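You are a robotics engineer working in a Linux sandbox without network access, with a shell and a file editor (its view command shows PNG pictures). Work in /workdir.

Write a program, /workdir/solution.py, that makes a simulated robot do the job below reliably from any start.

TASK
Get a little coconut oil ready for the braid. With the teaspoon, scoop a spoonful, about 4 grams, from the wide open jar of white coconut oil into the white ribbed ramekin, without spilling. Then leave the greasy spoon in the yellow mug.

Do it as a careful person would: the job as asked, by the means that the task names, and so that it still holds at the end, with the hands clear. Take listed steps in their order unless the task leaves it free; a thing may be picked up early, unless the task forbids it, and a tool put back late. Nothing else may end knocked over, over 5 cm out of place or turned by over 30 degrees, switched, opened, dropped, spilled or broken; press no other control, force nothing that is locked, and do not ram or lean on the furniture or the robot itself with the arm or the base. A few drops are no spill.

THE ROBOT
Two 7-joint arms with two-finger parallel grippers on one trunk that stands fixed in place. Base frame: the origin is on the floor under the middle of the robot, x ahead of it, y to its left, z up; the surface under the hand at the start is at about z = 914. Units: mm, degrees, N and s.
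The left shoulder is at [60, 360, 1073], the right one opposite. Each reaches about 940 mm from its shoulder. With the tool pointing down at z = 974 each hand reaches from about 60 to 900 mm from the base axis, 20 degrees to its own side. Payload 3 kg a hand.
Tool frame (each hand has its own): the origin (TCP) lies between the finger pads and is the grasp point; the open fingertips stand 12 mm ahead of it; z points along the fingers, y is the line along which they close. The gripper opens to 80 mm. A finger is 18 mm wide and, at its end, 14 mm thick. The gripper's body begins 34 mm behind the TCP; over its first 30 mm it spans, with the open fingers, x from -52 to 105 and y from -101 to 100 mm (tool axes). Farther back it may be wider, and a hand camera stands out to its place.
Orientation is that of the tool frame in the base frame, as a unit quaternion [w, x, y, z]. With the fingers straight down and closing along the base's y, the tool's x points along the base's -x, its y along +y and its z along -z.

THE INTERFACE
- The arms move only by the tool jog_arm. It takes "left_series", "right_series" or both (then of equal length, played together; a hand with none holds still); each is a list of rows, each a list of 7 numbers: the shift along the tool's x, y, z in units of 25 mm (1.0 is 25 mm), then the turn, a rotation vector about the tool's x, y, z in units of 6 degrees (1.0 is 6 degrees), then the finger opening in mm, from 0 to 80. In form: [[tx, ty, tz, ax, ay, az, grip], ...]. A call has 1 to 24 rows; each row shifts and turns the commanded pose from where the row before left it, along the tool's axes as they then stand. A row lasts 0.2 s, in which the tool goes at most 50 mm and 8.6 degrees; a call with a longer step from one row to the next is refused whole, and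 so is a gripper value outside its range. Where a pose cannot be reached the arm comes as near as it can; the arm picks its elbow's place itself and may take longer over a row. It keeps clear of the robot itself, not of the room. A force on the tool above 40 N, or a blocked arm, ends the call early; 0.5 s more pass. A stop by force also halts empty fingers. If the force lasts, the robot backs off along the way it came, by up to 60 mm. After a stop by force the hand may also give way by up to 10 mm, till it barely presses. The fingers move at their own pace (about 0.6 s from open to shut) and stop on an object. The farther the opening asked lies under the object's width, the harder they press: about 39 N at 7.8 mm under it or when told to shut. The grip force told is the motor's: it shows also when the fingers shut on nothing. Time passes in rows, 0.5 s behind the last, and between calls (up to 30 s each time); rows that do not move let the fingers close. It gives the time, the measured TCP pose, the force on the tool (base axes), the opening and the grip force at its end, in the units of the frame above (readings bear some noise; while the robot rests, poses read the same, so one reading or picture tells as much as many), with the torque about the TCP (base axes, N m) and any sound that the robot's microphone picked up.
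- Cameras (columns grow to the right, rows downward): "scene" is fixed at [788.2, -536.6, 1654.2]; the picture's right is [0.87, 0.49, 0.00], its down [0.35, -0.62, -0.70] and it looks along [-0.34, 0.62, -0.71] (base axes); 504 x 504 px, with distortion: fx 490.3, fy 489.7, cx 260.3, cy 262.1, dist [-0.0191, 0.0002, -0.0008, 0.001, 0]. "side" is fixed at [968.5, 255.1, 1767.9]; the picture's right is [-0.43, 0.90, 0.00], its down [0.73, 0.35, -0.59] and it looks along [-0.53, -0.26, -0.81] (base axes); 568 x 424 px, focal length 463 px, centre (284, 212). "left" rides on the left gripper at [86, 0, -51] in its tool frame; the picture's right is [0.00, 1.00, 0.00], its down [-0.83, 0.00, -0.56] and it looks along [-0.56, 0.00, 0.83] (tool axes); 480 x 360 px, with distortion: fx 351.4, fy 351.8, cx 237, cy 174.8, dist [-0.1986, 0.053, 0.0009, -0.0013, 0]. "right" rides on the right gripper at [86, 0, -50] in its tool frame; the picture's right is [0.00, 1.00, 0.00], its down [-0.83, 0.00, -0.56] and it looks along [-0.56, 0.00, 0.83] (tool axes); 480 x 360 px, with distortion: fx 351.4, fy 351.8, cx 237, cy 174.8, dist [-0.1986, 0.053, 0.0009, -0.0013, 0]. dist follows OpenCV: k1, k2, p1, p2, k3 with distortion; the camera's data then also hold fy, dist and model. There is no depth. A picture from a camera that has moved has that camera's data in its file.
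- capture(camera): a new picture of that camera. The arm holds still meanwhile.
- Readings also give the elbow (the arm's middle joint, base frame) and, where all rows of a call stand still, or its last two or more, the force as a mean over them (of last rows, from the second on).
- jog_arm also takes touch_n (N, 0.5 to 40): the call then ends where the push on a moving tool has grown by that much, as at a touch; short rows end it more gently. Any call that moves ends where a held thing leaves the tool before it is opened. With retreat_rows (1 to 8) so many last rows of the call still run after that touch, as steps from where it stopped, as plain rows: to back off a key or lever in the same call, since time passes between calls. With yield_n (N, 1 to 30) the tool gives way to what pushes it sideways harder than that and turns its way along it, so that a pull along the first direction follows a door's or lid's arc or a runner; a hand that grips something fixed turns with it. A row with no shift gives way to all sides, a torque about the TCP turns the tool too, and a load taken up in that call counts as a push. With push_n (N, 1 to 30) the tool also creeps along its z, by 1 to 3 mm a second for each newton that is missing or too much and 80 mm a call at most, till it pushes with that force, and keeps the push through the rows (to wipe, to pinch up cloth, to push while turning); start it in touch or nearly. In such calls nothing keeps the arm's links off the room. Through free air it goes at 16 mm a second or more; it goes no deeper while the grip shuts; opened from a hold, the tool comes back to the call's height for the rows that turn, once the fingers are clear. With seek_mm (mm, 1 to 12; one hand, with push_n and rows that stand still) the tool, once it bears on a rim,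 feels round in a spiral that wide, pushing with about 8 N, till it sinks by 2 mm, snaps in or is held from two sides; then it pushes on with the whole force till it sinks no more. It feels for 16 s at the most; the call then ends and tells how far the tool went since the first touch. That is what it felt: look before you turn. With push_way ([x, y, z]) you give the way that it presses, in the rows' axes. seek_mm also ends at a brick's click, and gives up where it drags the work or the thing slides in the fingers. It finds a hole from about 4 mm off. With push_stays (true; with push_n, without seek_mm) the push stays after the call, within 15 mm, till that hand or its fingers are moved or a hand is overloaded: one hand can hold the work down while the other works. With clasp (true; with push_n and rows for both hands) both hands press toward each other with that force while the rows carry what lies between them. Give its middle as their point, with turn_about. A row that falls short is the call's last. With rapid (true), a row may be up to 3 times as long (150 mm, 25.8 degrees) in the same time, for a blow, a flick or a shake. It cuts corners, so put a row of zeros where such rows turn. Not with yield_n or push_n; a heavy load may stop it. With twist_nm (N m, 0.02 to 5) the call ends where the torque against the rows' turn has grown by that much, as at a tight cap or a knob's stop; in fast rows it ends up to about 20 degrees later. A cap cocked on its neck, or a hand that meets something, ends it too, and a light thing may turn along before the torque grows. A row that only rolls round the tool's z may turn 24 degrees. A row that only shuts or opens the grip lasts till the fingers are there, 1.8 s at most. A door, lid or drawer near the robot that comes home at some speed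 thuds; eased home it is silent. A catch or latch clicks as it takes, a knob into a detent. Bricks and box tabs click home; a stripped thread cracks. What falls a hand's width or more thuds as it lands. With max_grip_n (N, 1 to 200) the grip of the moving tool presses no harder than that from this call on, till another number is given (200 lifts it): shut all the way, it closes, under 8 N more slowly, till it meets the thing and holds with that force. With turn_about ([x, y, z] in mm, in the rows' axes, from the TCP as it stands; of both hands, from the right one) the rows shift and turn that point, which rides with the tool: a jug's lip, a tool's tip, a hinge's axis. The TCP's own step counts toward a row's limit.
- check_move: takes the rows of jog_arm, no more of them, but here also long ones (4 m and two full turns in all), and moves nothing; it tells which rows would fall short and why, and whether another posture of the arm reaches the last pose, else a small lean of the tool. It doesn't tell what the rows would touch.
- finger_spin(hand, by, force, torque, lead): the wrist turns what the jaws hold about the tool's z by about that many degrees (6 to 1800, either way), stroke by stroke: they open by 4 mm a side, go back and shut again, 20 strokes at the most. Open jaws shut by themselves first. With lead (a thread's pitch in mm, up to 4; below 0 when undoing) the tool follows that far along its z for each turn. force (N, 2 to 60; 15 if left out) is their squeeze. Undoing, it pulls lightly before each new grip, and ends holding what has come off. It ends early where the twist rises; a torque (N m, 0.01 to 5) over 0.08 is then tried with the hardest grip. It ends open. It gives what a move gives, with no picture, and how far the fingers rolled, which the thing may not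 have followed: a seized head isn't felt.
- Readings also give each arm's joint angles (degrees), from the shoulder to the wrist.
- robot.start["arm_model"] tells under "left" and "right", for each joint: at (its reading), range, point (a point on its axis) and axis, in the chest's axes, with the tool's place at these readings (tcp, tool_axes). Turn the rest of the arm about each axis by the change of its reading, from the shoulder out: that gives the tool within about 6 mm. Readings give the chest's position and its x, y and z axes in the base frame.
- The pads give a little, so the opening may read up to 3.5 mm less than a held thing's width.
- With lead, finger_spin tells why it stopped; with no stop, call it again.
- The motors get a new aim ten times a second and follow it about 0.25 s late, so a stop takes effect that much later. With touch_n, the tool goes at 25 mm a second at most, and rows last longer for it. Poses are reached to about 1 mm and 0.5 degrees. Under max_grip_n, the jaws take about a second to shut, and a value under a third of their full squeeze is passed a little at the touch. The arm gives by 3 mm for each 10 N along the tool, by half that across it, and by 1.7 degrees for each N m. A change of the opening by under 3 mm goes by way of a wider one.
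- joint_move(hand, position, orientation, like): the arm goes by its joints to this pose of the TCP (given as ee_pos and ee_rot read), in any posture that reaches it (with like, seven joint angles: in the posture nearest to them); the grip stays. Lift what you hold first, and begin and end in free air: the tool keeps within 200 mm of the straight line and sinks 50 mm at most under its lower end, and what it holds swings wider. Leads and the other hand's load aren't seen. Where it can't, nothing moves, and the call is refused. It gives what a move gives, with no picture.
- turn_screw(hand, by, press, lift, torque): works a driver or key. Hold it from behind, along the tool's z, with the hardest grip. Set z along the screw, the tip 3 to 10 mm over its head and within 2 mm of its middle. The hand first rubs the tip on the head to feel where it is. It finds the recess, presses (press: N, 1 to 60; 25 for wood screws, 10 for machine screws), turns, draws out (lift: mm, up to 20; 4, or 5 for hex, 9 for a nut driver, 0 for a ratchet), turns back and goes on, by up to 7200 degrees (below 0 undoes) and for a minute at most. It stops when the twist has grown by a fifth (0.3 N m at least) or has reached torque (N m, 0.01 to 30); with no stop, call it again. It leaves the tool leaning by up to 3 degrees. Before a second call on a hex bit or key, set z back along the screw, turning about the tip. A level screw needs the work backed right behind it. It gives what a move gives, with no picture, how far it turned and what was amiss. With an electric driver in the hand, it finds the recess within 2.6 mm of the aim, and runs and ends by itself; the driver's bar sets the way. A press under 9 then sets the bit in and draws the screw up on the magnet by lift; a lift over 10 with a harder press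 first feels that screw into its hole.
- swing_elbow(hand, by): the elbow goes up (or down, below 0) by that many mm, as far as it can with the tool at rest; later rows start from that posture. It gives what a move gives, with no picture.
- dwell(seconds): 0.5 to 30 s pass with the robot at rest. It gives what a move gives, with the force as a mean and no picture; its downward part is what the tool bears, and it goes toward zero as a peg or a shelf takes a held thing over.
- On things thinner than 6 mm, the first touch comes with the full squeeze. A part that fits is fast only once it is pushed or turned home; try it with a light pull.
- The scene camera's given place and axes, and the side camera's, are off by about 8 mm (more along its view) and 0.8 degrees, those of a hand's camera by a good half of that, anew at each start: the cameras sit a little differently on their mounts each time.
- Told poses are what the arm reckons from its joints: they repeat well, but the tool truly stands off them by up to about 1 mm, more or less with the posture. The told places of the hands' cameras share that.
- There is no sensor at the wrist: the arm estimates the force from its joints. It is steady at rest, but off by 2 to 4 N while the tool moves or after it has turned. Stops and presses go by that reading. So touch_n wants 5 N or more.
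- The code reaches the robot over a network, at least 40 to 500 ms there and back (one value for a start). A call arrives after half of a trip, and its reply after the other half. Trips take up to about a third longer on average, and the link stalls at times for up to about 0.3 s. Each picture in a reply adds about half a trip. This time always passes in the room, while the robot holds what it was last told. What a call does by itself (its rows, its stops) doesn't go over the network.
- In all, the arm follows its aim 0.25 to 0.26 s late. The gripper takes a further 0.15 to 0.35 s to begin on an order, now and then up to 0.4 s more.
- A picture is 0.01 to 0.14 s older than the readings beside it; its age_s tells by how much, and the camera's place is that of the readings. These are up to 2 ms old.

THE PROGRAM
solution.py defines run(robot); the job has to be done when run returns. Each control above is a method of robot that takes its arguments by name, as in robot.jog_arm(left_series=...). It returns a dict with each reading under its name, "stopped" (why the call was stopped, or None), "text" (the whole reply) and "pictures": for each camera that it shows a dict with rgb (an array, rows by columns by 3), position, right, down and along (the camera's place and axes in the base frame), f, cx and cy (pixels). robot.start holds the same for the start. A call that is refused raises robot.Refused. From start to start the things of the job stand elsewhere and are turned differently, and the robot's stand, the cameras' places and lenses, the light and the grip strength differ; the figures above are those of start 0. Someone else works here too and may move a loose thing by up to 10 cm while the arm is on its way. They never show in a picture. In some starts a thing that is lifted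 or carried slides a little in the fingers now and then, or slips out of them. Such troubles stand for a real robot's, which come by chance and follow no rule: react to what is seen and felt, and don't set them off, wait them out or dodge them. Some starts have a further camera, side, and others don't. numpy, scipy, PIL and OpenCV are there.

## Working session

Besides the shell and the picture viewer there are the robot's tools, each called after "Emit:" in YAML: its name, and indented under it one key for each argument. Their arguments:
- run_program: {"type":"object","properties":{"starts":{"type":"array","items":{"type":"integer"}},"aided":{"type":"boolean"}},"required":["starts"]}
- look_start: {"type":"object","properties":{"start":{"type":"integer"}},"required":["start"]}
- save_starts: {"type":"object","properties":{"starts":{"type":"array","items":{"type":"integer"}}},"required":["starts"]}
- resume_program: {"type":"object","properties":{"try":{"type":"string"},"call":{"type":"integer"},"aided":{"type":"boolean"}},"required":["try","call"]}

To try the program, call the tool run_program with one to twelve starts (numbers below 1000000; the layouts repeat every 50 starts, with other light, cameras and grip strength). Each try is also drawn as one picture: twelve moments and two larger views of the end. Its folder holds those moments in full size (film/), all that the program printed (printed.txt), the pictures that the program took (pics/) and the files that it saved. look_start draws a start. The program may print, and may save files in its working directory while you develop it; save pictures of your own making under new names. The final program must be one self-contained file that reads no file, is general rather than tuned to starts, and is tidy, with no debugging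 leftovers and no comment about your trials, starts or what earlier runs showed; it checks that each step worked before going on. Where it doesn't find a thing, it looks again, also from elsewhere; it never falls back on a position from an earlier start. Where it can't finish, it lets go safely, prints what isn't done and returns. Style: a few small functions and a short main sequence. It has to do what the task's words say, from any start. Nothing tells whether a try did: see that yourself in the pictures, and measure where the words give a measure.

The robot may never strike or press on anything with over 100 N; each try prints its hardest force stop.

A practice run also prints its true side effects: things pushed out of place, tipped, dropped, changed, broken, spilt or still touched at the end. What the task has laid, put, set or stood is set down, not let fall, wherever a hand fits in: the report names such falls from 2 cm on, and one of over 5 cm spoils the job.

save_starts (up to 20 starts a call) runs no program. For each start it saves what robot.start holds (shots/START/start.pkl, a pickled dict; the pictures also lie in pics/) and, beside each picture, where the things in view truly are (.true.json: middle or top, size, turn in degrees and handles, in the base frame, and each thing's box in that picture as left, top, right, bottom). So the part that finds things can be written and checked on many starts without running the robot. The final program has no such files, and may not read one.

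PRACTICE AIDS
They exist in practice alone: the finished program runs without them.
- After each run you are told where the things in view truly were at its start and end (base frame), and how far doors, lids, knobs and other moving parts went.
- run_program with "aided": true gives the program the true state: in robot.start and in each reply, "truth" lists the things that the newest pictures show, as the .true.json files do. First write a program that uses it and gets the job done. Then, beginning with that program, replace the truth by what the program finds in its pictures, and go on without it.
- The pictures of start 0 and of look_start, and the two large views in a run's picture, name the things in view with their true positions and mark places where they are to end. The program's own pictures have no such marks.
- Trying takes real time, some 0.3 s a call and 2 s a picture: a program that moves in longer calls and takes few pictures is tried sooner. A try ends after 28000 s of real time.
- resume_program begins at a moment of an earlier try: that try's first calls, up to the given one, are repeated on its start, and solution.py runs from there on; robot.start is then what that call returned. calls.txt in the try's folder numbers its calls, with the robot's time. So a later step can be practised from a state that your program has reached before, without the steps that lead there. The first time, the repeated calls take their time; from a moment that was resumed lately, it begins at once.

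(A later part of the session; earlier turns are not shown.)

View /workdir/tmp/m.png

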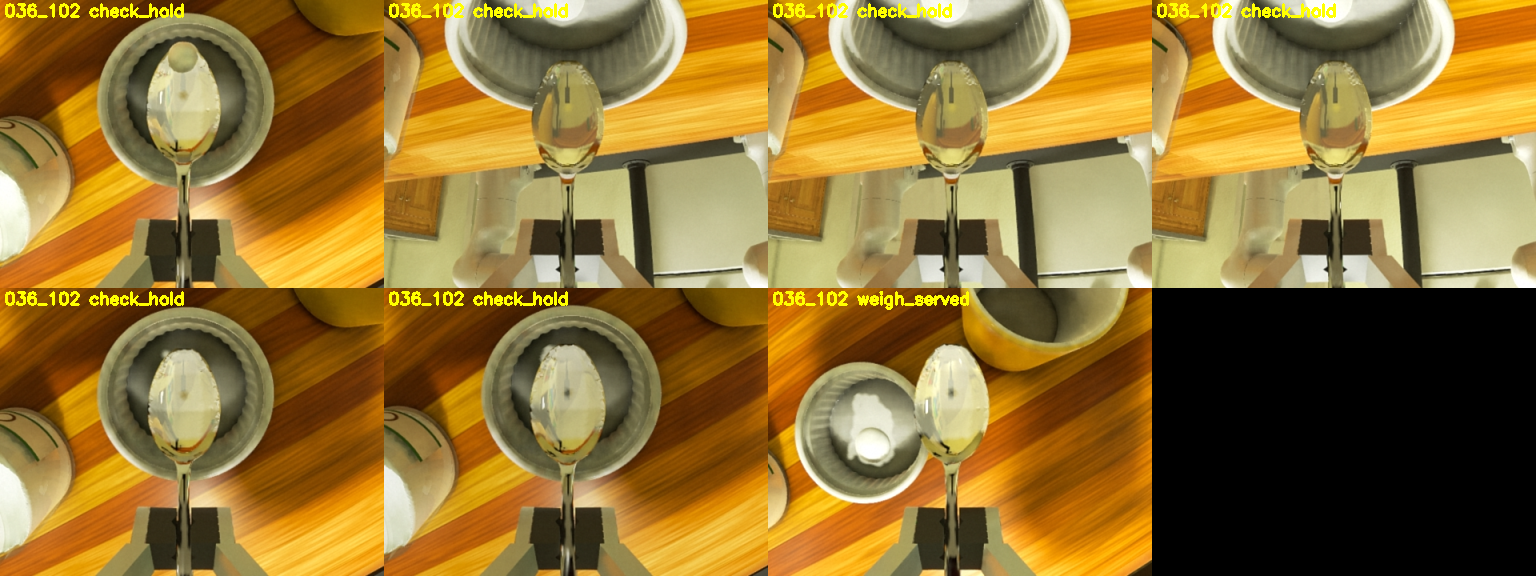

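```bash
cd /workdir && wc -l src/*.py && cat src/a_head.py src/b_geom.py src/c_arm.py
```

```text
   55 src/a_head.py
   90 src/b_geom.py
  207 src/c_arm.py
  241 src/d_see.py
  243 src/e_job.py
   88 src/f_main.py
  924 total
"""Scoop a spoonful of coconut oil from the jar into the ramekin, then leave the spoon in the mug.

Lengths are in mm and angles in degrees. A pose is [x, y, z, heading, pitch, bank]: its x axis
points along the heading, dipped by the pitch, and its z axis down, swung aside by the bank.
"""
from collections import namedtuple
from contextlib import suppress
from itertools import combinations, product

import cv2
import numpy as np
from scipy.ndimage import map_coordinates
from scipy.spatial.transform import Rotation

COUNTER, FAR_REACH = 914.0, 835.0

# A vessel shows as a pale drum (radius ring, from foot up to level), darker within if hollow.
# Its rim has the radius mouth at the height top, and with its handle it fills the radius bulk.
Vessel = namedtuple("Vessel", "name ring foot level hollow mouth top bulk")
JAR = Vessel("jar", 39.3, COUNTER + 3, COUNTER + 57, False, 35.0, COUNTER + 80, 43.0)
RAMEKIN = Vessel("ramekin", 45.0, COUNTER + 10, COUNTER + 44, True, 42.0, COUNTER + 46, 45.0)
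MUG = Vessel("mug", 38.5, COUNTER + 95, COUNTER + 95, True, 37.0, COUNTER + 95, 77.0)
MICROWAVE_TOP = COUNTER + 275

# The teaspoon along its length, bowl last: place, half width, height when it lies face up.
SPOON_PROFILE = np.array([
    (-69, 2.0, 2.0), (-64, 4.4, 2.0), (-50, 4.5, 2.5), (-30, 4.1, 5.5), (-10, 3.3, 10.0), (0, 2.8, 12.0),
    (15, 2.2, 13.5), (23, 2.8, 13.0), (25, 4.2, 12.5), (28, 8.4, 11.8), (32, 11.3, 10.9), (38, 13.4, 10.0),
    (45, 14.5, 9.1), (52, 13.8, 8.7), (58, 11.8, 8.7), (63, 9.4, 8.9), (67, 6.2, 9.0), (70, 1.6, 9.0)])
TIP = np.array([70.0, 0.0, -9.0])
HANDLE_ON_EDGE = 3.3  # the fingers shut further than this only on a handle that has rolled over
# A spoon that was found rests in a vessel, or on the counter if that is None.
Spoon = namedtuple("Spoon", "match pose vessel")
SPOONFUL, ENOUGH = 4.0, 2.4  # grams: what is asked for, and the least that a spoonful looks like in the ramekin
LUMP_RADIUS, DOLLOP_RADIUS = 11.3, 13.3  # of a spoonful, as it clings to the spoon and as it lies in the ramekin

# Balls (x, y, z, radius) that cover the hand, its camera and the last link, in the tool frame.
HAND_BALLS = np.array([(0, y, -55, 24) for y in range(-84, 85, 21)] + [
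    (0, -80, -95, 30), (0, 80, -95, 30), (-38, 0, -62, 26), (93, 0, -67, 22), (55, 0, -85, 12),
    (0, 0, -140, 52), (0, 0, -240, 55)], float)
BOWL = np.array([55.0, 0, 46])  # about where the bowl of the held spoon is, in the tool frame
CAMERA, SIGHT = np.array([86.0, 0, -50]), np.array([-0.5624, 0, 0.8269])
UPPER_ARM, FOREARM = 327.0, 393.0
Posture = namedtuple("Posture", "hand elbow wrist twist bend span")
Frame = namedtuple("Frame", "origin axes")


class Trouble(Exception):
    """The job cannot be carried on."""


class SpoonLost(Exception):
    """The spoon is not in the fingers as it should be, and has to be taken up anew."""


# ---------------------------------------------------------------- geometry

def wrap(angle):
    return (angle + 180) % 360 - 180


def unit(vector):
    return vector / np.linalg.norm(vector, axis=-1, keepdims=True)


def direction(heading):
    angle = np.radians(heading)
    return np.stack([np.cos(angle), np.sin(angle), np.zeros_like(angle)], -1)


def axes(pose):
    return Rotation.from_euler("ZXY", pose[..., [3, 5, 4]], degrees=True).as_matrix() * [1, -1, -1]


def place(pose, points):
    """Points given in the frame of a pose, or of many poses, in the outer frame."""
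    origin = pose[:3] if pose.ndim == 1 else pose[:, None, :3]
    return origin + np.asarray(points, float) @ np.swapaxes(axes(pose), -1, -2)


def pose_with(point, at, heading, pitch=0, bank=0):
    """The pose, or poses, with this point of their own at the given place."""
    pose = np.stack(np.broadcast_arrays(0.0, 0.0, 0.0, heading, pitch, bank), -1)
    pose[..., :3] = at - np.einsum("...ij,...j", axes(pose), point)
    return pose


def raised(pose, height):
    return pose + [0, 0, height, 0, 0, 0]


def in_steps(poses, step, turn):
    """The way through the poses in short steps, without the first pose. The hand turns about the spoon's bowl."""
    marks, way = [np.r_[place(pose, BOWL), pose[3:]] for pose in poses], []
    for start, end in zip(marks, marks[1:]):
        shift, swing = np.linalg.norm(np.split(end - start, 2), axis=1)
        way.extend(np.linspace(start, end, int(np.ceil(max(shift / step, swing / turn, 1))) + 1)[1:])
    return [pose_with(BOWL, mark[:3], *mark[3:]) for mark in way]


def spoon_line(places):
    """Points on the spoon's middle line, in its own frame."""
    height = np.interp(places, SPOON_PROFILE[:, 0], SPOON_PROFILE[:, 2])
    return np.stack([places, np.zeros_like(height), -height], -1)


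def spoon_half_width(places):
    return np.interp(places, SPOON_PROFILE[:, 0], SPOON_PROFILE[:, 1], left=0, right=0)


class Hold(namedtuple("Hold", "along depth lean turn", defaults=[0])):
    """The spoon's place `along` lies `depth` ahead of the TCP; the hand leans back and is turned."""

    def hand(self, spoon):
        pinch = place(spoon, [spoon_line(self.along)])[..., 0, :]
        pitch, bank = spoon[..., 4:].T * np.cos(np.radians(self.turn))
        return pose_with([0, 0, self.depth], pinch, spoon[..., 3] + self.turn, pitch - self.lean, bank)

    def spoon(self, hand):
        pinch, same = place(hand, [0, 0, self.depth]), np.cos(np.radians(self.turn))
        return pose_with(spoon_line(self.along), pinch, hand[3] - self.turn,
                         same * (hand[4] + self.lean), same * hand[5])


def gazes(target, distance, headings=range(0, 360, 15), slants=(5, 20, 35), aside=0):
    """Options for a hand to aim its camera at or beside the target, slanted from straight down, best by the first slant."""
    focus = CAMERA + distance * SIGHT + [0, aside, 0]
    return [(2 * abs(slant - slants[0]), [pose_with(focus, target, heading, slant - 34)], None)
            for heading, slant in product(headings, slants)]


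def finger_balls(hand, opening):
    centres = [(0, side * (opening / 2 + y), z) for side in (-1, 1) for y, z in ((8, 2), (20, -24))]
    return np.c_[place(hand, centres), np.full(4, 13)]


def forearm_balls(elbow, wrist):
    return np.insert(np.vstack(np.linspace(wrist, elbow, 4, endpoint=False)), 3, 75, 1)


def spoon_balls(spoon):
    places = np.linspace(-62, 60, 14)
    return np.c_[place(spoon, spoon_line(places)), spoon_half_width(places) + 3]


# ---------------------------------------------------------------- moving

class Arm:
    def __init__(self, robot, side, room):
        self.robot, self.side, self.room = robot, side, room
        self.sign = 1 if side == "left" else -1
        self.state = robot.start
        self.shoulder = np.add(self.state["chest position"], self.state["arm_model"][side]["point"][0])
        self.opening, self.hold = 80.0, None
        self.mount = camera_mount(self.state["pictures"][side], self.tool, self.read("width"))

    def read(self, name):
        return np.array(self.state[f"{self.side}_{name}"], float)

    @property
    def rotation(self):
        return Rotation.from_quat(np.roll(self.read("ee_rot"), -1))

    @property
    def tool(self):
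        return Frame(self.read("ee_pos"), self.rotation.as_matrix())

    def unwound(self, pose, twist):
        """The pose's heading, counted so that turning toward it keeps the last joint in its range."""
        x, y = self.shoulder[:2] - pose[:2]
        heading = np.degrees(np.arctan2(y, x)) % 360 + self.sign * (twist - 45)
        return heading + wrap(pose[3] - heading)

    @property
    def pose(self):
        angles = Rotation.from_matrix(self.tool.axes * [1, -1, -1]).as_euler("ZXY", degrees=True)
        pose = np.r_[self.read("ee_pos"), angles[[0, 2, 1]]]
        pose[3] = self.unwound(pose, self.read("joint angles")[6] + 45)
        return pose

    def posture(self, poses):
        """How the arm would stand for each of the poses, with its elbow up."""
        poses = np.atleast_2d(poses)
        x, y, z = np.moveaxis(axes(poses), -1, 0)
        flange, elbow = poses[:, :3] - 207 * z, self.shoulder
        for _ in range(3):
            offset = unit(np.cross(z, np.cross(elbow - flange, z)))
            wrist = flange + 88 * offset
            span = np.linalg.norm(wrist - self.shoulder, axis=1, keepdims=True)
            out = (wrist - self.shoulder) / span
            ahead = np.minimum((UPPER_ARM ** 2 - FOREARM ** 2 + span ** 2) / (2 * span), UPPER_ARM)
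            up = np.sqrt(UPPER_ARM ** 2 - ahead ** 2) * unit([0, 0, 1] - out * out[:, 2:])
            elbow = self.shoulder + ahead * out + up
        hand = np.c_[np.vstack(place(poses, HAND_BALLS[:, :3])), np.tile(HAND_BALLS[:, 3], len(poses))]
        twist = np.degrees(np.arctan2(np.sum(offset * y, 1), np.sum(offset * x, 1)))
        bend = np.degrees(np.arccos(np.sum(unit(wrist - elbow) * z, 1)))
        return Posture(hand, elbow, wrist, wrap(self.sign * twist + 45), bend, span[:, 0])

    def tips(self, pose, with_spoon=True):
        """Balls that cover the fingers and the spoon in them."""
        balls = finger_balls(pose, max(self.opening, self.read("width")))
        return np.vstack([balls, spoon_balls(self.hold.spoon(pose))]) if self.hold and with_spoon else balls

    def view(self, hide_spoon=True):
        picture = self.robot.capture(camera=self.side)["pictures"][self.side]
        return View(picture, self.tool, self.mount, self.tips(self.pose, hide_spoon))

    def route(self, goal):
        """The lowest clear way to the goal, bent toward the shoulder where it would overstretch the arm."""
        start = self.pose
        span = max(690, *self.posture([start, goal]).span)
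        margin = np.clip(self.gap([start, goal]), 4, 12)
        for floor in np.arange(min(start[2], goal[2]), 1360, 20):
            up, over = (raised(pose, max(floor - pose[2], 0)) for pose in (start, goal))
            across = np.array(in_steps([up, over], 32, 7.9))
            excess = np.maximum(self.posture(across).span - span, 0)
            across[:, :2] += 1.1 * excess[:, None] * unit(self.shoulder[:2] - across[:, :2])
            if self.gap(across) >= margin:
                break
        return [up] * int(up[2] > start[2]) + list(across) + [goal] * int(over[2] > goal[2])

    def gap(self, poses):
        posture = self.posture(poses)
        return self.room.gap(np.vstack([posture.hand, forearm_balls(posture.elbow, posture.wrist), *map(self.tips, poses)]))

    def rows(self, way):
        point, rotation, rows = self.read("ee_pos"), self.rotation, []
        for pose in way:
            aim = Rotation.from_matrix(axes(pose))
            shift = rotation.inv().apply(pose[:3] - point) / 25
            turn = (rotation.inv() * aim).as_rotvec(degrees=True) / 6
            rows.append(np.r_[shift, turn, self.opening].tolist())
            point, rotation = pose[:3], aim
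        return rows

    def reaches(self, poses):
        route = self.route(poses[0])
        rows = self.rows([*route[:-1:len(route) // 12 + 1], *poses])
        return f"{self.side} hand would fall short" not in self.robot.check_move(**{f"{self.side}_series": rows})

    def effort(self, poses):
        """How near the poses bring the arm to things and to its limits; infinite if too near."""
        posture = self.posture(poses)
        hand, forearm = self.room.gap(posture.hand), self.room.gap(forearm_balls(posture.elbow, posture.wrist))
        span, twist, bend = posture.span.max(), np.abs(posture.twist).max(), posture.bend.min()
        if min(hand, forearm) < 2 or span > 722 or twist > 155 or bend < 30:
            return np.inf
        return np.maximum([20 - hand, 70 - forearm, span - 670, twist - 120, 55 - bend], 0) @ [6, 2, 2, 2, 2]

    def least_effort(self, options):
        return min((cost + self.effort(poses) for cost, poses, _ in options), default=np.inf)

    def choose(self, options):
        """The easiest of the (cost, poses, label) options that the arm can do, as (poses, label)."""
        ranked, heading = [], self.pose[3]
        for cost, poses, label in options:
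            poses = np.array(poses, float)
            poses[:, 3] += self.unwound(poses[0], self.posture(poses[0]).twist[0]) - poses[0, 3]
            ranked.append((cost + self.effort(poses) + 0.3 * abs(poses[0, 3] - heading), poses, label))
        for cost, poses, label in sorted(ranked, key=lambda option: option[0])[:8]:
            if np.isfinite(cost) and self.reaches(poses):
                return poses, label
        return None, None

    def keep_elbow_up(self):
        """The elbow drifts aside as the hand moves; raise it before a far-reaching forearm meets the microwave."""
        upright, elbow = self.posture(self.pose), self.read("elbow")
        if elbow[0] > 210 and elbow[1] < upright.elbow[0, 1] - 20 and self.room.gap(forearm_balls(elbow, upright.wrist)) < 90:
            self.state = self.robot.swing_elbow(hand=self.side, by=100)

    def play(self, rows, **limits):
        """Run the rows; False if the arm was stopped."""
        for part in np.array_split(rows, (len(rows) + 23) // 24):
            self.keep_elbow_up()
            self.state = self.robot.jog_arm(**{f"{self.side}_series": part.tolist()}, **limits)
            if self.hold and (self.read("width") < 1.5 or "left the tool" in (self.state["stopped"] or "")):
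                raise SpoonLost
            if self.state["stopped"]:
                return False
        return True

    def follow(self, poses, step=35, turn=8, **limits):
        """Go through the poses; True if the last one was reached."""
        free = self.play(self.rows(in_steps([self.pose, *poses], step, turn)), **limits)
        return free and np.linalg.norm(self.pose[:3] - poses[-1][:3]) < 5

    def travel(self, goal):
        return self.follow(self.route(goal), step=16 if self.hold else 35)

    def park(self):
        self.travel(np.array([330.0, 400 * self.sign, 1300, 180, 0, 0]))

    def approach(self, options):
        """Go to the start of the easiest option, if need be by way of an easy posture: (poses, label)."""
        options = list(options)
        for _ in range(2):
            poses, label = self.choose(options)
            if poses is not None and self.travel(poses[0]):
                return poses, label
            self.travel(np.array([540.0, 120 * self.sign, 1080, 180, -10, 0]))
        raise Trouble(f"the {self.side} arm cannot reach its work")

    def look(self, options):
        self.approach(options)
        return self.view()

    def set_fingers(self, opening, **limits):
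        self.opening = float(opening)
        self.play([[0, 0, 0, 0, 0, 0, self.opening]], **limits)

    def feel_down_to(self, pose):
        self.follow([pose], step=4, touch_n=6)

    def set_down(self):
        """Lower the spoon until it touches whatever is below, and leave it there."""
        self.hold = None
        self.feel_down_to(raised(self.pose, COUNTER + 20 - self.pose[2]))
        self.release()

    def release(self):
        """Open the fingers a little and draw them off what they held."""
        self.hold = None
        self.set_fingers(15)
        back = np.r_[place(self.pose, [0, 0, -25]), self.pose[3:]]
        self.follow([back, raised(back, 50)], step=15)
        self.opening = 80.0


class Room:
    """Where the things stand."""

    def __init__(self):
        self.centres = {}
        self.microwave = -250.0

    def free_spots(self, spots, distance, but=None):
        """Those of the spots that keep the distance from the middle of each vessel but the named one."""
        for vessel, centre in self.centres.items():
            if vessel is not but:
                spots = spots[np.linalg.norm(spots - centre, axis=1) > distance]
        return spots

    def gap(self, balls, tight=False):
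        """The least room between the balls and the vessels, the microwave or the counter."""
        x, y, z, radius = balls.T
        beside = [(np.maximum(y - self.microwave, 410 - x), MICROWAVE_TOP)]
        for vessel, at in self.centres.items():
            beside.append((np.hypot(x - at[0], y - at[1]) - (vessel.ring + 2 if tight else vessel.bulk), vessel.top))
        gaps = [np.hypot(np.maximum(side, 0), np.maximum(z - top, 0)) for side, top in beside]
        return (np.min([*gaps, z - COUNTER + 8], axis=0) - radius).min()
```

```bash
cd /workdir && cat src/d_see.py
```

```text
# ---------------------------------------------------------------- seeing

class View:
    """A hand camera's picture and where it was taken from. Wood is low in the layers grey and blue."""

    def __init__(self, picture, tool, mount, hidden=()):
        self.lens, self.tool = picture, tool
        self.set_mount(mount)
        rgb = cv2.GaussianBlur(picture["rgb"].astype(np.float32), (0, 0), 0.8)
        for ball in hidden:
            radius = ball[3] / self.pixel_size(ball[:3])[0]
            cv2.circle(rgb, self.pixels(ball[:3]).astype(int).tolist(), int(radius), (np.nan,) * 3, -1)
        red, green, blue = np.moveaxis(rgb, -1, 0)
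        self.grey = np.minimum((blue + 2) / (red + 12), 0.7)
        self.blue, self.light = np.log(blue + 25), np.log(green + 10)
        self.usual = np.nanmedian(self.light)
        solid = np.nan_to_num(self.grey, nan=0.7)
        self.thin = self.grey - cv2.morphologyEx(solid, cv2.MORPH_OPEN, np.ones((21, 21), np.uint8))

    def set_mount(self, mount):
        self.origin = self.tool.origin + self.tool.axes @ mount.origin
        self.axes = self.tool.axes @ mount.axes

    def pixel_size(self, points):
        return np.linalg.norm(points - self.origin, axis=-1, keepdims=True) / self.lens["f"]

    def pixels(self, points):
        local = (points - self.origin) @ self.axes
        depth = np.maximum(local[..., 2], 1)
        x, y = local[..., 0] / depth, local[..., 1] / depth
        k1, k2, p1, p2, k3 = self.lens.get("dist", np.zeros(5))
        r = np.minimum(x * x + y * y, 1.5)
        gain = 1 + r * (k1 + r * (k2 + r * k3)) + 2 * np.clip(p1 * y + p2 * x, -0.1, 0.1)
        return np.stack([self.lens["cx"] + self.lens["f"] * (x * gain + p2 * r),
                         self.lens["cy"] + self.lens.get("fy", self.lens["f"]) * (y * gain + p1 * r)], -1)

    def sample(self, layer, points):
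        """The layer's value where each point appears; NaN where it is out of sight."""
        columns, rows = np.moveaxis(self.pixels(points), -1, 0)
        return map_coordinates(layer, [rows, columns], order=1, cval=np.nan)

    def contrast(self, layer, inside, outside):
        return self.sample(layer, inside) - self.sample(layer, outside)

    def outer_edge(self, points, normals):
        """How clearly the colour changes across an outline and stays even beyond it."""
        width = 1.5 * self.pixel_size(points[:, :1]) * normals
        colours = [[self.sample(layer, points + k * width) for layer in (self.light, self.blue)] for k in (-1, 1, 3)]
        across, beyond = np.tanh(5 * np.linalg.norm(np.diff(colours, axis=0), axis=1))
        return across - 0.5 * beyond


def seen_mean(values, least=0.6):
    """The mean of each row over what was in sight, lessened if that is under the least share."""
    count = np.maximum(np.isfinite(values).sum(-1), least * values.shape[-1])
    return np.nansum(values, -1) / count


def grid(*ranges):
    return np.stack(np.meshgrid(*ranges, indexing="ij"), -1).reshape(-1, len(ranges)).astype(float)


def around(centre, reach, step=4):
    return centre[:2] + grid(*[np.arange(-reach, reach + 1, step)] * 2)


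def best_fit(score, guesses, steps):
    """Climb from the best of the guesses in ever finer steps: (parameters, score)."""
    values = np.concatenate([score(part) for part in np.array_split(guesses, len(guesses) // 4000 + 1)])
    best, top = guesses[values.argmax()], values.max()
    moves = grid(*[(-step, 0, step) if step else (0,) for step in steps])
    for scale in (1, 0.5, 0.25, 0.12):
        for _ in range(6):
            values = score(best + scale * moves)
            if values.max() <= top:
                break
            best, top = best + scale * moves[values.argmax()], values.max()
    return best, top


def camera_mount(picture, tool, opening):
    """The camera's frame in the tool frame, corrected by where it sees the white fingertips."""
    mount = Frame((picture["position"] - tool.origin) @ tool.axes,
                  tool.axes.T @ np.transpose([picture[axis] for axis in ("right", "down", "along")]))
    view = View(picture, Frame(np.zeros(3), np.eye(3)), mount)

    def border(inset):
        sides = [(y, z) for y in (9.3 + inset, 14 - inset) for z in np.linspace(1, 11, 5)]
        end = [(y, 12 - inset) for y in np.linspace(10.5, 12.8, 5)]
        return np.array([(9, side * (opening / 2 + y), z) for side in (-1, 1) for y, z in sides + end])

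    def score(shifts):
        return seen_mean(np.tanh(view.contrast(view.blue, border(0.6) - shifts[:, None], border(-0.6) - shifts[:, None])), 1)

    shift, match = best_fit(score, grid(*[np.arange(-12, 12.1, 1.2)] * 3), (0.6, 0.6, 0.6))
    return Frame(mount.origin + shift, mount.axes) if match > 0.3 else mount


def aligned_mount(mount, views, spots):
    """The mount, turned about the fingertips until the views agree on the wood's grain at the spots."""
    def grain(view, turns):
        turned = [at - np.cross(np.radians(turns @ view.tool.axes.T)[:, None], at - view.tool.origin)
                  for at in (spots, spots + [4, 0, 0], spots + [0, 4, 0])]
        return np.hstack([np.tanh(gain * view.contrast(view.light, turned[0], beside))
                          for gain, beside in zip((30, 10), turned[1:])])

    def score(turns):
        grains = [grain(view, turns) for view in views]
        agreement = seen_mean(np.hstack([one * other for one, other in combinations(grains, 2)]), 0.3)
        return agreement - 0.002 * np.sum(turns ** 2, axis=1)

    turn, match = best_fit(score, grid(*[np.arange(-1.6, 1.7, 0.4)] * 3), (0.2, 0.2, 0.2))
    turn = Rotation.from_rotvec(turn * (match > 0.05), degrees=True).as_matrix()
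    return Frame(turn @ mount.origin, turn @ mount.axes)


def fit_vessel(views, vessel, guesses):
    """The middle at which the vessel's outline best matches the views, and how well it does."""
    outward = direction(np.arange(0, 360, 7.5))

    def edges(view, centres):
        rim = np.c_[centres, np.full(len(centres), vessel.level)][:, None] + vessel.ring * outward
        pixel = view.pixel_size(rim[:, :1])
        if vessel.hollow:
            within = 0.3 * np.tanh(view.contrast(view.light, rim - 3 * outward, rim - 12 * outward))
        else:  # from afar, where the hand casts no shade, the oil is evenly white
            uneven = np.abs(view.contrast(view.light, rim - 10 * outward, rim - 22 * outward))
            within = np.where(pixel[..., 0] > 1, 0.1 - np.tanh(3 * uneven), 0)
        rim[np.sum((view.origin - rim) * outward, -1) > 0, 2] = vessel.foot
        widths = 2 * pixel * outward, (pixel + 2.5) * outward
        return within + sum(np.tanh(view.contrast(view.blue, rim - width, rim + width)) for width in widths) / 2

    return best_fit(lambda centres: seen_mean(np.hstack([edges(view, centres) for view in views]), 0.5),
                    guesses, (2, 2))


def spoon_outline(spoons, places):
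    """Points on both edges of the spoon at these places, and the outward directions there."""
    sides, places = np.tile([-1, 1], len(places)), np.repeat(places, 2)
    outline = spoon_line(places) + np.outer(sides * spoon_half_width(places), [0, 1, 0])
    flare = spoon_half_width(places - 0.5) - spoon_half_width(places + 0.5)
    points = place(spoons, outline)
    return points, place(spoons, outline + unit(np.c_[flare, sides, 0 * flare])) - points


def spoon_match(views, spoons):
    """How well a grey spoon in each of these poses matches the views."""
    points, normals = spoon_outline(spoons, np.r_[-69, np.linspace(-69, 70, 24), 70])
    values = []
    for view in views:
        width = (0.7 + view.pixel_size(points[:, :1])) * normals
        inside, outside = (view.sample(view.grey, points + side * width) for side in (-1, 1.3))
        lighter = view.contrast(view.light, points - width, points + 1.3 * width)
        on_pale = 0.5 * np.tanh(4 * np.abs(lighter))
        on_wood = np.tanh(4 * (inside - outside)) + np.clip(2 * lighter + 0.4, -1, 0)
        values.append(np.where(outside > 0.42, on_pale, on_wood) - 3 * np.maximum(0.25 - inside, 0))
    sunk = np.maximum(COUNTER - points[..., 2].min(-1), 0)
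    return seen_mean(np.hstack(values), 0.7 / len(views) ** 0.5) - 0.05 * sunk


def fit_spoon(views, spots):
    """The spoon that lies on the counter, within reach, with its handle over one of the spots."""
    spots = np.insert(spots[spots[:, 0] < FAR_REACH], 2, COUNTER + 8, 1)
    thin = seen_mean(np.stack([view.sample(view.thin, spots) for view in views], -1), 0.5)
    index, heading = grid(np.argsort(-thin)[:300], range(0, 360, 4)).T
    guesses = pose_with([-20, 0, -8], spots[index.astype(int)], heading)
    pose, match = best_fit(lambda spoons: spoon_match(views, spoons), guesses, (2, 2, 0, 2, 0, 0))
    return Spoon(match, pose, None)


def fit_propped(views, vessel, centre):
    """The spoon with its bowl in the vessel and its handle on the rim."""
    def spoons(fits):
        heading, pitch, span, aside = fits.T
        on_rim = np.r_[centre, vessel.top] - vessel.mouth * direction(heading + aside)
        return pose_with(spoon_line(TIP[0] - span / np.cos(np.radians(pitch))), on_rim, heading, pitch)

    def score(fits):
        points, normals = spoon_outline(spoons(fits), np.linspace(-69, 70, 30))
        sunk = np.maximum(COUNTER - points[..., 2].min(-1), 0)
        return seen_mean(np.hstack([view.outer_edge(points, normals) for view in views])) - 0.05 * sunk

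    steepest = np.degrees(np.arctan2(vessel.top - COUNTER - 4, 2 * vessel.mouth - 12))
    guesses = grid(range(0, 360, 3), steepest * np.array([0, 0.6, 0.8, 0.9, 1, 1.06]),
                   2 * vessel.mouth - np.arange(4, 21, 4), range(-21, 22, 3))
    fit, match = best_fit(score, guesses, (1, 1, 1, 1))
    return Spoon(match, spoons(fit[None])[0], vessel)


def refit_spoon(view, spoon):
    """The lying spoon, looked for only where it was last seen."""
    guesses = spoon.pose + grid(range(-10, 11, 2), range(-10, 11, 2), [0], range(-8, 9, 2), [0], [0])
    pose, match = best_fit(lambda poses: spoon_match([view], poses), guesses, (1, 1, 0, 1, 0, 0))
    return spoon._replace(pose=pose, match=match)


def fit_hold(view, hand, hold):
    """The hold after any sliding or tilting of the spoon between the pads, and how well it matches."""
    def score(fits):
        spoons = hold._replace(along=fits[:, 0], lean=fits[:, 1]).spoon(hand)
        spoons[:, :3] += fits[:, 2:] * axes(hand)[:, 1]
        return seen_mean(view.outer_edge(*spoon_outline(spoons, np.linspace(20, 70, 28))), 0.5)

    guesses = [hold.along, hold.lean, 0] + grid(np.arange(-9, 12, 0.6), range(-8, 24), np.arange(-2.4, 2.5, 0.6))
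    (along, lean, _), match = best_fit(score, guesses, (0.3, 0.5, 0.3))
    return hold._replace(along=along, lean=lean), match


def fit_oval(view, pose, reach):
    """The mean radius of a smooth oval that lies flat within reach of the pose, or 0 if none shows."""
    outward = direction(np.arange(0, 360, 10))

    def score(ovals):
        middle, size = np.insert(ovals[:, None, :2], 2, 0, -1), np.insert(ovals[:, None, 2:], 2, 1, -1)
        normal = 2 * view.pixel_size(pose[:3]) * unit(outward / size)

        def change(share, way):
            shades = [view.sample(view.blue, place(pose, middle + share * size * outward + k * way)) for k in (-1, 0, 1)]
            return np.abs(np.diff(shades, axis=0)).sum(0)

        across, rest = change(1, normal), change(1, np.cross(normal, [0, 0, 1])) + 0.5 * change(0.55, normal)
        edge = (across - rest) / (across + rest + 0.04)
        x, y, length, width = ovals.T
        likely = (width > 5) & (np.abs(length / width - 1.1) < 0.4) & (np.hypot(x, y) + length < reach)
        return likely * (seen_mean(edge) + seen_mean(edge[:, outward[:, 0] < 0])) / 2

    x, y, stretch, width = grid(*[np.linspace(12 - reach, reach - 12, 15)] * 2, (0.85, 1, 1.15, 1.3), range(6, 17)).T
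    oval, match = best_fit(score, np.c_[x, y, stretch * width, width], (0.6,) * 4)
    return np.sqrt(oval[2] * oval[3]) * (match > 0.38)


def microwave_front(views):
    """The y of the front of the black microwave at the right end of the counter."""
    for y in np.arange(-200.0, -600, -4):
        line = grid(range(520, 900, 10), [y], [COUNTER + 15])
        dark = np.concatenate([np.sign(view.usual - 0.8 - view.sample(view.light, line)) for view in views])
        if seen_mean(dark, 0.1) > 0.2:
            return y
    return -600.0
```

```bash
cd /workdir && cat src/e_job.py src/f_main.py
```

```text
# ---------------------------------------------------------------- handling the spoon

class Cook:
    """Both arms, of which one works at a time, and what they know of the things."""

    def __init__(self, robot):
        self.room = Room()
        self.arms = [Arm(robot, side, self.room) for side in ("left", "right")]
        self.arm = self.spoon = None
        self.jolted = self.greasy = False

    def use(self, arm):
        if arm is not self.arm:
            self.arms[arm.sign > 0].park()
        self.arm = arm
        return arm

    def survey(self):
        """Find all the things, looking again from elsewhere until each one is clearly seen."""
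        counter = grid(range(340, 880, 4), range(-440, 580, 4))
        for aside in (0, -90, 90):
            views = self.overlook(self.arms[0], 280 + aside) + self.overlook(self.arms[1], -150 - aside)
            self.room.centres, self.room.microwave, matches = {}, microwave_front(views) + 6, []
            for vessel in (JAR, RAMEKIN, MUG):
                spots = self.room.free_spots(counter[counter[:, 1] < 250], 70)
                self.room.centres[vessel], match = fit_vessel(views, vessel, spots)
                matches.append(match)
            self.spoon = fit_spoon(views, self.room.free_spots(counter, 50))
            if min(matches) > 0.35 and self.spoon.match > 0.5:
                return
        raise Trouble("the spoon, the jar, the ramekin and the mug are not all to be seen")

    def overlook(self, arm, y):
        """Three views of a stretch of the counter, which also serve to align the arm's camera."""
        views = [self.use(arm).look(gazes([x, y, COUNTER], 460, (heading - 10, heading + 10), (slant, slant + 10)))
                 for x, heading, slant in ((500, 180 + 45 * arm.sign, 10), (720, 180, 25), (620, 180 - 45 * arm.sign, 20))]
        arm.mount = aligned_mount(arm.mount, views, grid(range(500, 780, 6), range(y - 140, y + 160, 6), [COUNTER]))
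        for view in views:
            view.set_mount(arm.mount)
        return views

    def locate(self, vessel):
        """Look at the vessel, if need be past the spoon and from farther off, until it is where it was last seen."""
        for distance, aside in 2 * ((160, 0), (200, 65), (200, -65), (320, 110)):
            known = self.room.centres[vessel]
            view = self.arm.look(gazes([*known, vessel.top], distance, aside=aside))
            centre, match = fit_vessel([view], vessel, self.room.free_spots(around(known, 130, 3), 70, vessel))
            if match > 0.42:
                self.room.centres[vessel] = centre
                if np.linalg.norm(centre - known) < 15:
                    return view
        raise Trouble(f"the {vessel.name} is not to be seen")

    def find_spoon(self):
        """Look for the spoon round the hand from several sides, then in the vessels, and at last everywhere."""
        near, self.jolted = self.arm.pose[:2], True
        vessels = sorted(self.room.centres, key=lambda vessel: np.linalg.norm(self.room.centres[vessel] - near))
        if not any(self.sees_spoon_near(near, heading) for heading in (180, 260, 100)):
            if not any(map(self.sees_spoon_in, vessels)):
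                self.survey()

    def sees_spoon_near(self, near, heading):
        """Whether a look from afar, and then one from close by, shows the spoon on the counter."""
        with suppress(Trouble):
            for distance, reach, spread in ((360, 260, 45), (220, 90, 180)):
                options = gazes([*near, COUNTER], distance, range(heading - spread, heading + spread, 15), (10, 25, 40))
                view = self.easiest({arm: options for arm in self.arms}).look(options)
                self.spoon = fit_spoon([view], self.room.free_spots(around(near, reach, 3), 50))
                near = self.spoon.pose[:2]
            return self.spoon.match > 0.6
        return False

    def sees_spoon_in(self, vessel):
        self.spoon = fit_propped([self.locate(vessel)], vessel, self.room.centres[vessel])
        return self.spoon.match > 0.42

    def easiest(self, options):
        """Turn to the arm that has the easiest option."""
        return self.use(min(self.arms, key=lambda arm: arm.least_effort(options[arm]) + 20 * (arm is not self.arm)))

    def strokes(self, hold, vessel, path):
        """The ways to lead the spoon's tip along a path in a vessel. Banking lets the hand reach farther."""
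        ahead, height, pitch = np.transpose(path)
        for heading, bank in product(np.arange(0.0, 360, 10), range(-24, 25, 8)):
            tips = np.c_[self.room.centres[vessel] + np.outer(ahead, direction(heading)[:2]), COUNTER + height]
            yield 10 * abs(bank), hold.hand(pose_with(TIP, tips, heading, pitch, bank)), (heading, bank)

    def worker(self):
        """The arm that does the work at the three vessels most easily."""
        def effort(arm):
            return 100 * arm.sign + sum(min(1000, arm.least_effort(self.strokes(WORK_HOLD, vessel, path)))
                                        for vessel, path in ((JAR, SCOOP), (RAMEKIN, WIPE), (MUG, STOW)))
        return min(self.arms, key=effort)

    def grasps(self, worker):
        """The ways to take hold of the spoon where it is."""
        spoon, options = self.spoon, []
        askew = self.jolted and not spoon.vessel
        for along, lean, turn in product((-12, -30, -45, -58), (35, 18, 0), (0, 180)):
            height = place(spoon.pose, spoon_line(along))[2] - COUNTER
            room_below = (height - 1 - 9 * np.sin(np.radians(lean))) / np.cos(np.radians(lean))
            hold = Hold(along, max(4, 12 - room_below), lean, turn)
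            hand = hold.hand(spoon.pose)
            if self.room.gap(finger_balls(hand, 24), tight=True) > -3:
                cost = 0 if worker and self.fit_for_work(hold) else 200 - 3 * along
                options.append((cost + 60 * askew, [raised(hand, 100), hand], hold))
                if askew:
                    options.append((cost, [raised(hand, 100), hand, self.on_handle_end(hold)], hold))
        return options

    def fit_for_work(self, hold):
        return not self.spoon.vessel and hold._replace(depth=WORK_HOLD.depth) == WORK_HOLD

    def grasp(self, arm, options):
        """Close the fingers on the spoon, checking on the way down that it is still there."""
        arm.opening = 60.0
        (_, hand, *press), hold = arm.approach(options)
        self.spoon.pose[3] = hand[3] - hold.turn
        self.check_spoon()
        arm.opening = 24.0
        arm.follow([raised(hold.hand(self.spoon.pose), 20)], step=25)
        self.check_spoon()
        if press:
            self.press_level(hold)
        arm.feel_down_to(hold.hand(self.spoon.pose))
        arm.hold, self.jolted = hold, False
        arm.set_fingers(0, max_grip_n=200)
        if arm.read("width") < HANDLE_ON_EDGE and not self.spoon.vessel:
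            raise SpoonLost
        arm.follow([raised(arm.pose, 20)])

    def check_spoon(self):
        if not self.spoon.vessel:
            self.spoon = refit_spoon(self.arm.view(), self.spoon)
            if self.spoon.match < 0.5:
                raise SpoonLost

    def on_handle_end(self, hold):
        return pose_with([-9, 0, 12], place(self.spoon.pose, spoon_line(-62)), *hold.hand(self.spoon.pose)[3:])

    def press_level(self, hold):
        """Press on the end of the handle, for a spoon that lies askew would roll over between the pads."""
        arm, end = self.arm, self.on_handle_end(hold)
        arm.set_fingers(0)
        arm.follow([raised(end, 28), raised(end, 8)], step=15)
        arm.feel_down_to(raised(end, -2))
        arm.opening = 24.0
        arm.follow([raised(end, 28), raised(hold.hand(self.spoon.pose), 20)])
        self.check_spoon()

    def free_places(self, worker):
        """Poses for the spoon on the open counter, with a cost that is low if the worker can take it well there."""
        for x, y, heading in product((540, 600), range(-40, 281, 40), range(0, 360, 30)):
            spoon = np.array([x, y, COUNTER, heading, 0, 0])
            if self.room.gap(spoon_balls(raised(spoon, 45))) > 35:
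                way = sum(np.linalg.norm(spoon[:2] - end[:2]) for end in (self.arm.pose, self.room.centres[JAR]))
                yield min(worker.effort([WORK_HOLD.hand(spoon)]), 300) + 0.1 * way, spoon

    def lay_down(self, worker):
        arm, hold = self.arm, self.arm.hold
        poses, spoon = arm.approach([(cost, [raised(hold.hand(spoon), 20), hold.hand(spoon)], spoon)
                                     for cost, spoon in self.free_places(worker)])
        arm.feel_down_to(poses[1])
        arm.release()
        return spoon

    def take_spoon(self):
        """Get the spoon into the working hand, by way of the counter if it lies awkwardly."""
        worker = self.worker()
        for _ in range(8):
            if self.arm.hold:
                return
            options = {arm: self.grasps(arm is worker) for arm in self.arms}
            arm = self.easiest(options)
            self.grasp(arm, options[arm])
            if self.spoon.vessel:
                arm.follow([raised(arm.pose, 80)], step=2)  # slowly, so that no oil comes along
                self.lay_down(worker)
                self.find_spoon()
            elif arm is not worker or not self.fit_for_work(arm.hold):
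                self.spoon = self.spoon._replace(pose=self.lay_down(worker))
        raise Trouble("the spoon cannot be taken up")

    def persist(self, step):
        """Do the step, and begin it anew whenever the spoon gets away."""
        for attempt in range(10):
            try:
                if attempt:
                    self.find_spoon()
                return step(self)
            except SpoonLost:
                self.arm.release()
        raise Trouble("the spoon keeps getting away")

    def check_hold(self):
        """See how the spoon sits in the fingers by now, and give that view."""
        arm = self.arm
        view = arm.view(hide_spoon=False)
        hold, match = fit_hold(view, arm.pose, arm.hold)
        if match > 0.45:
            arm.hold = hold
        return view

    def require_hold(self, slack):
        """Lay the spoon down, to be taken up anew, if it has slid by more than the slack, tilted or rolled."""
        arm = self.arm
        if arm.hold.along > WORK_HOLD.along + slack or arm.hold.lean < 18 or arm.read("width") < HANDLE_ON_EDGE:
            self.lay_down(arm)
            raise SpoonLost

    def carry_to(self, vessel):
        self.locate(vessel)
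        self.check_hold()

    def weigh_load(self):
        """The grams of oil on the spoon, by the size of the lump."""
        view = self.check_hold()
        spoon = self.arm.hold.spoon(self.arm.pose)
        return SPOONFUL * (fit_oval(view, np.r_[place(spoon, [54, 0, -7]), spoon[3:]], 19) / LUMP_RADIUS) ** 1.2

    def weigh_served(self):
        """Roughly the grams of oil in the ramekin, by the size of the dollop as seen past either side of the spoon."""
        floor = np.r_[self.room.centres[RAMEKIN], COUNTER + 8, 0, 0, 0]
        for aside in (-60, 60, -60, 60):
            view = self.arm.look(gazes(floor[:3], 200, slants=(5, 20), aside=aside))
            served = SPOONFUL * (fit_oval(view, floor, 32) / DOLLOP_RADIUS) ** 2
            if served > ENOUGH:
                break
            self.arm.robot.dwell(seconds=5)  # fresh oil takes a while to draw together
        return served

    def stroke(self, vessel, path, pace):
        """Lead the spoon's tip along the path, by pace in each row; where that fails, back out and give False."""
        arm = self.arm
        poses, _ = arm.approach(self.strokes(arm.hold, vessel, path))
        way = np.r_[0, np.cumsum(np.linalg.norm(np.diff(path, axis=0)[:, :2], axis=1))]
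        marks = np.arange(pace, way[-1] + pace, pace)
        done = arm.follow(np.transpose([np.interp(marks, way, column) for column in poses.T]))
        if not done:
            arm.follow([raised(arm.pose, 70)], step=5)
        return done


# ---------------------------------------------------------------- the job

# The path of the spoon's tip in each vessel: ahead of its middle, above the counter, spoon's pitch.
SCOOP = [(-10, 96, 50), (-11, 60, 55), (6, 30, 55), (21, 25, 51), (33, 30, 44), (33, 45, 33), (31, 60, 22),
         (28, 76, 15), (22, 98, 15)]
WIPE = [(24, 66, 20), (27, 20, 40), (27, 5.5, 40), (10, 4.5, 52), (-15, 4, 70), (-15, 30, 70), (5, 56, 45), (24, 66, 20)]
STOW = [(5, 120, 65), (26, 11, 62)]
WORK_HOLD = Hold(along=-12, depth=8, lean=35)


def scoop(cook, wanted):
    """Dip until the spoon carries the grams wanted. A brisker stroke brings up more."""
    arm, pace, load = cook.arm, 3.55 + 0.18 * wanted, 0
    for attempt in range(8):
        cook.carry_to(JAR)
        if not load:
            cook.require_hold(slack=9)
        cook.greasy, load = True, 0
        if cook.stroke(JAR, SCOOP, pace):
            arm.robot.dwell(seconds=3)  # what drips falls back into the jar
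            load = cook.weigh_load()
            if abs(load - wanted) < 0.45 + 0.1 * attempt or not load:  # an unseen load shows in the ramekin
                return
            pace += 0.18 * (wanted - load)
    raise Trouble("the spoon does not bring up a spoonful")


def wipe(cook):
    """Wipe the spoon on the ramekin's floor, a little more firmly each time, until its lump is gone."""
    for press in (0, 1.5, 3):
        cook.carry_to(RAMEKIN)
        if cook.stroke(RAMEKIN, np.subtract(WIPE, (0, press, 0)), 4.5) and not cook.weigh_load():
            return


def serve_oil(cook):
    cook.take_spoon()
    served = cook.weigh_served() if cook.greasy else 0
    for _ in range(4):
        if served > ENOUGH:
            print(f"About {served:.1f} g of oil are in the ramekin.")
            return
        scoop(cook, SPOONFUL - served)
        wipe(cook)
        served = cook.weigh_served()
    raise Trouble("too little oil arrives in the ramekin")


def lower_into_mug(cook):
    for _ in range(3):
        cook.carry_to(MUG)
        cook.require_hold(slack=25)
        short = max(cook.arm.hold.along, 0)  # keeps the hand off the rim if the spoon has slid far
        if cook.stroke(MUG, np.add(STOW, (0, short, 0)), 12):
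            cook.arm.release()
            return
    raise Trouble("the spoon does not go into the mug")


def stow_spoon(cook):
    if cook.spoon.vessel is not MUG:
        cook.take_spoon()
        lower_into_mug(cook)
        if not cook.sees_spoon_in(MUG):
            raise SpoonLost
    print("The spoon is in the mug.")


def let_go(cook):
    """Put the spoon away, if it is still in hand, in the tidiest way that works."""
    for way in (lambda: lower_into_mug(cook), lambda: cook.lay_down(cook.arm), cook.arm.set_down):
        if cook.arm.hold:
            with suppress(Trouble, SpoonLost, cook.arm.robot.Refused):
                way()


def run(robot):
    cook = Cook(robot)
    to_do = {serve_oil: "a spoonful of oil in the ramekin", stow_spoon: "the spoon in the mug"}
    try:
        cook.survey()
        for step in list(to_do):
            cook.persist(step)
            del to_do[step]
    except (Trouble, robot.Refused) as trouble:
        print(f"Not done: {' and '.join(to_do.values())} ({trouble}).")
        let_go(cook)
    cook.arm.park()
```

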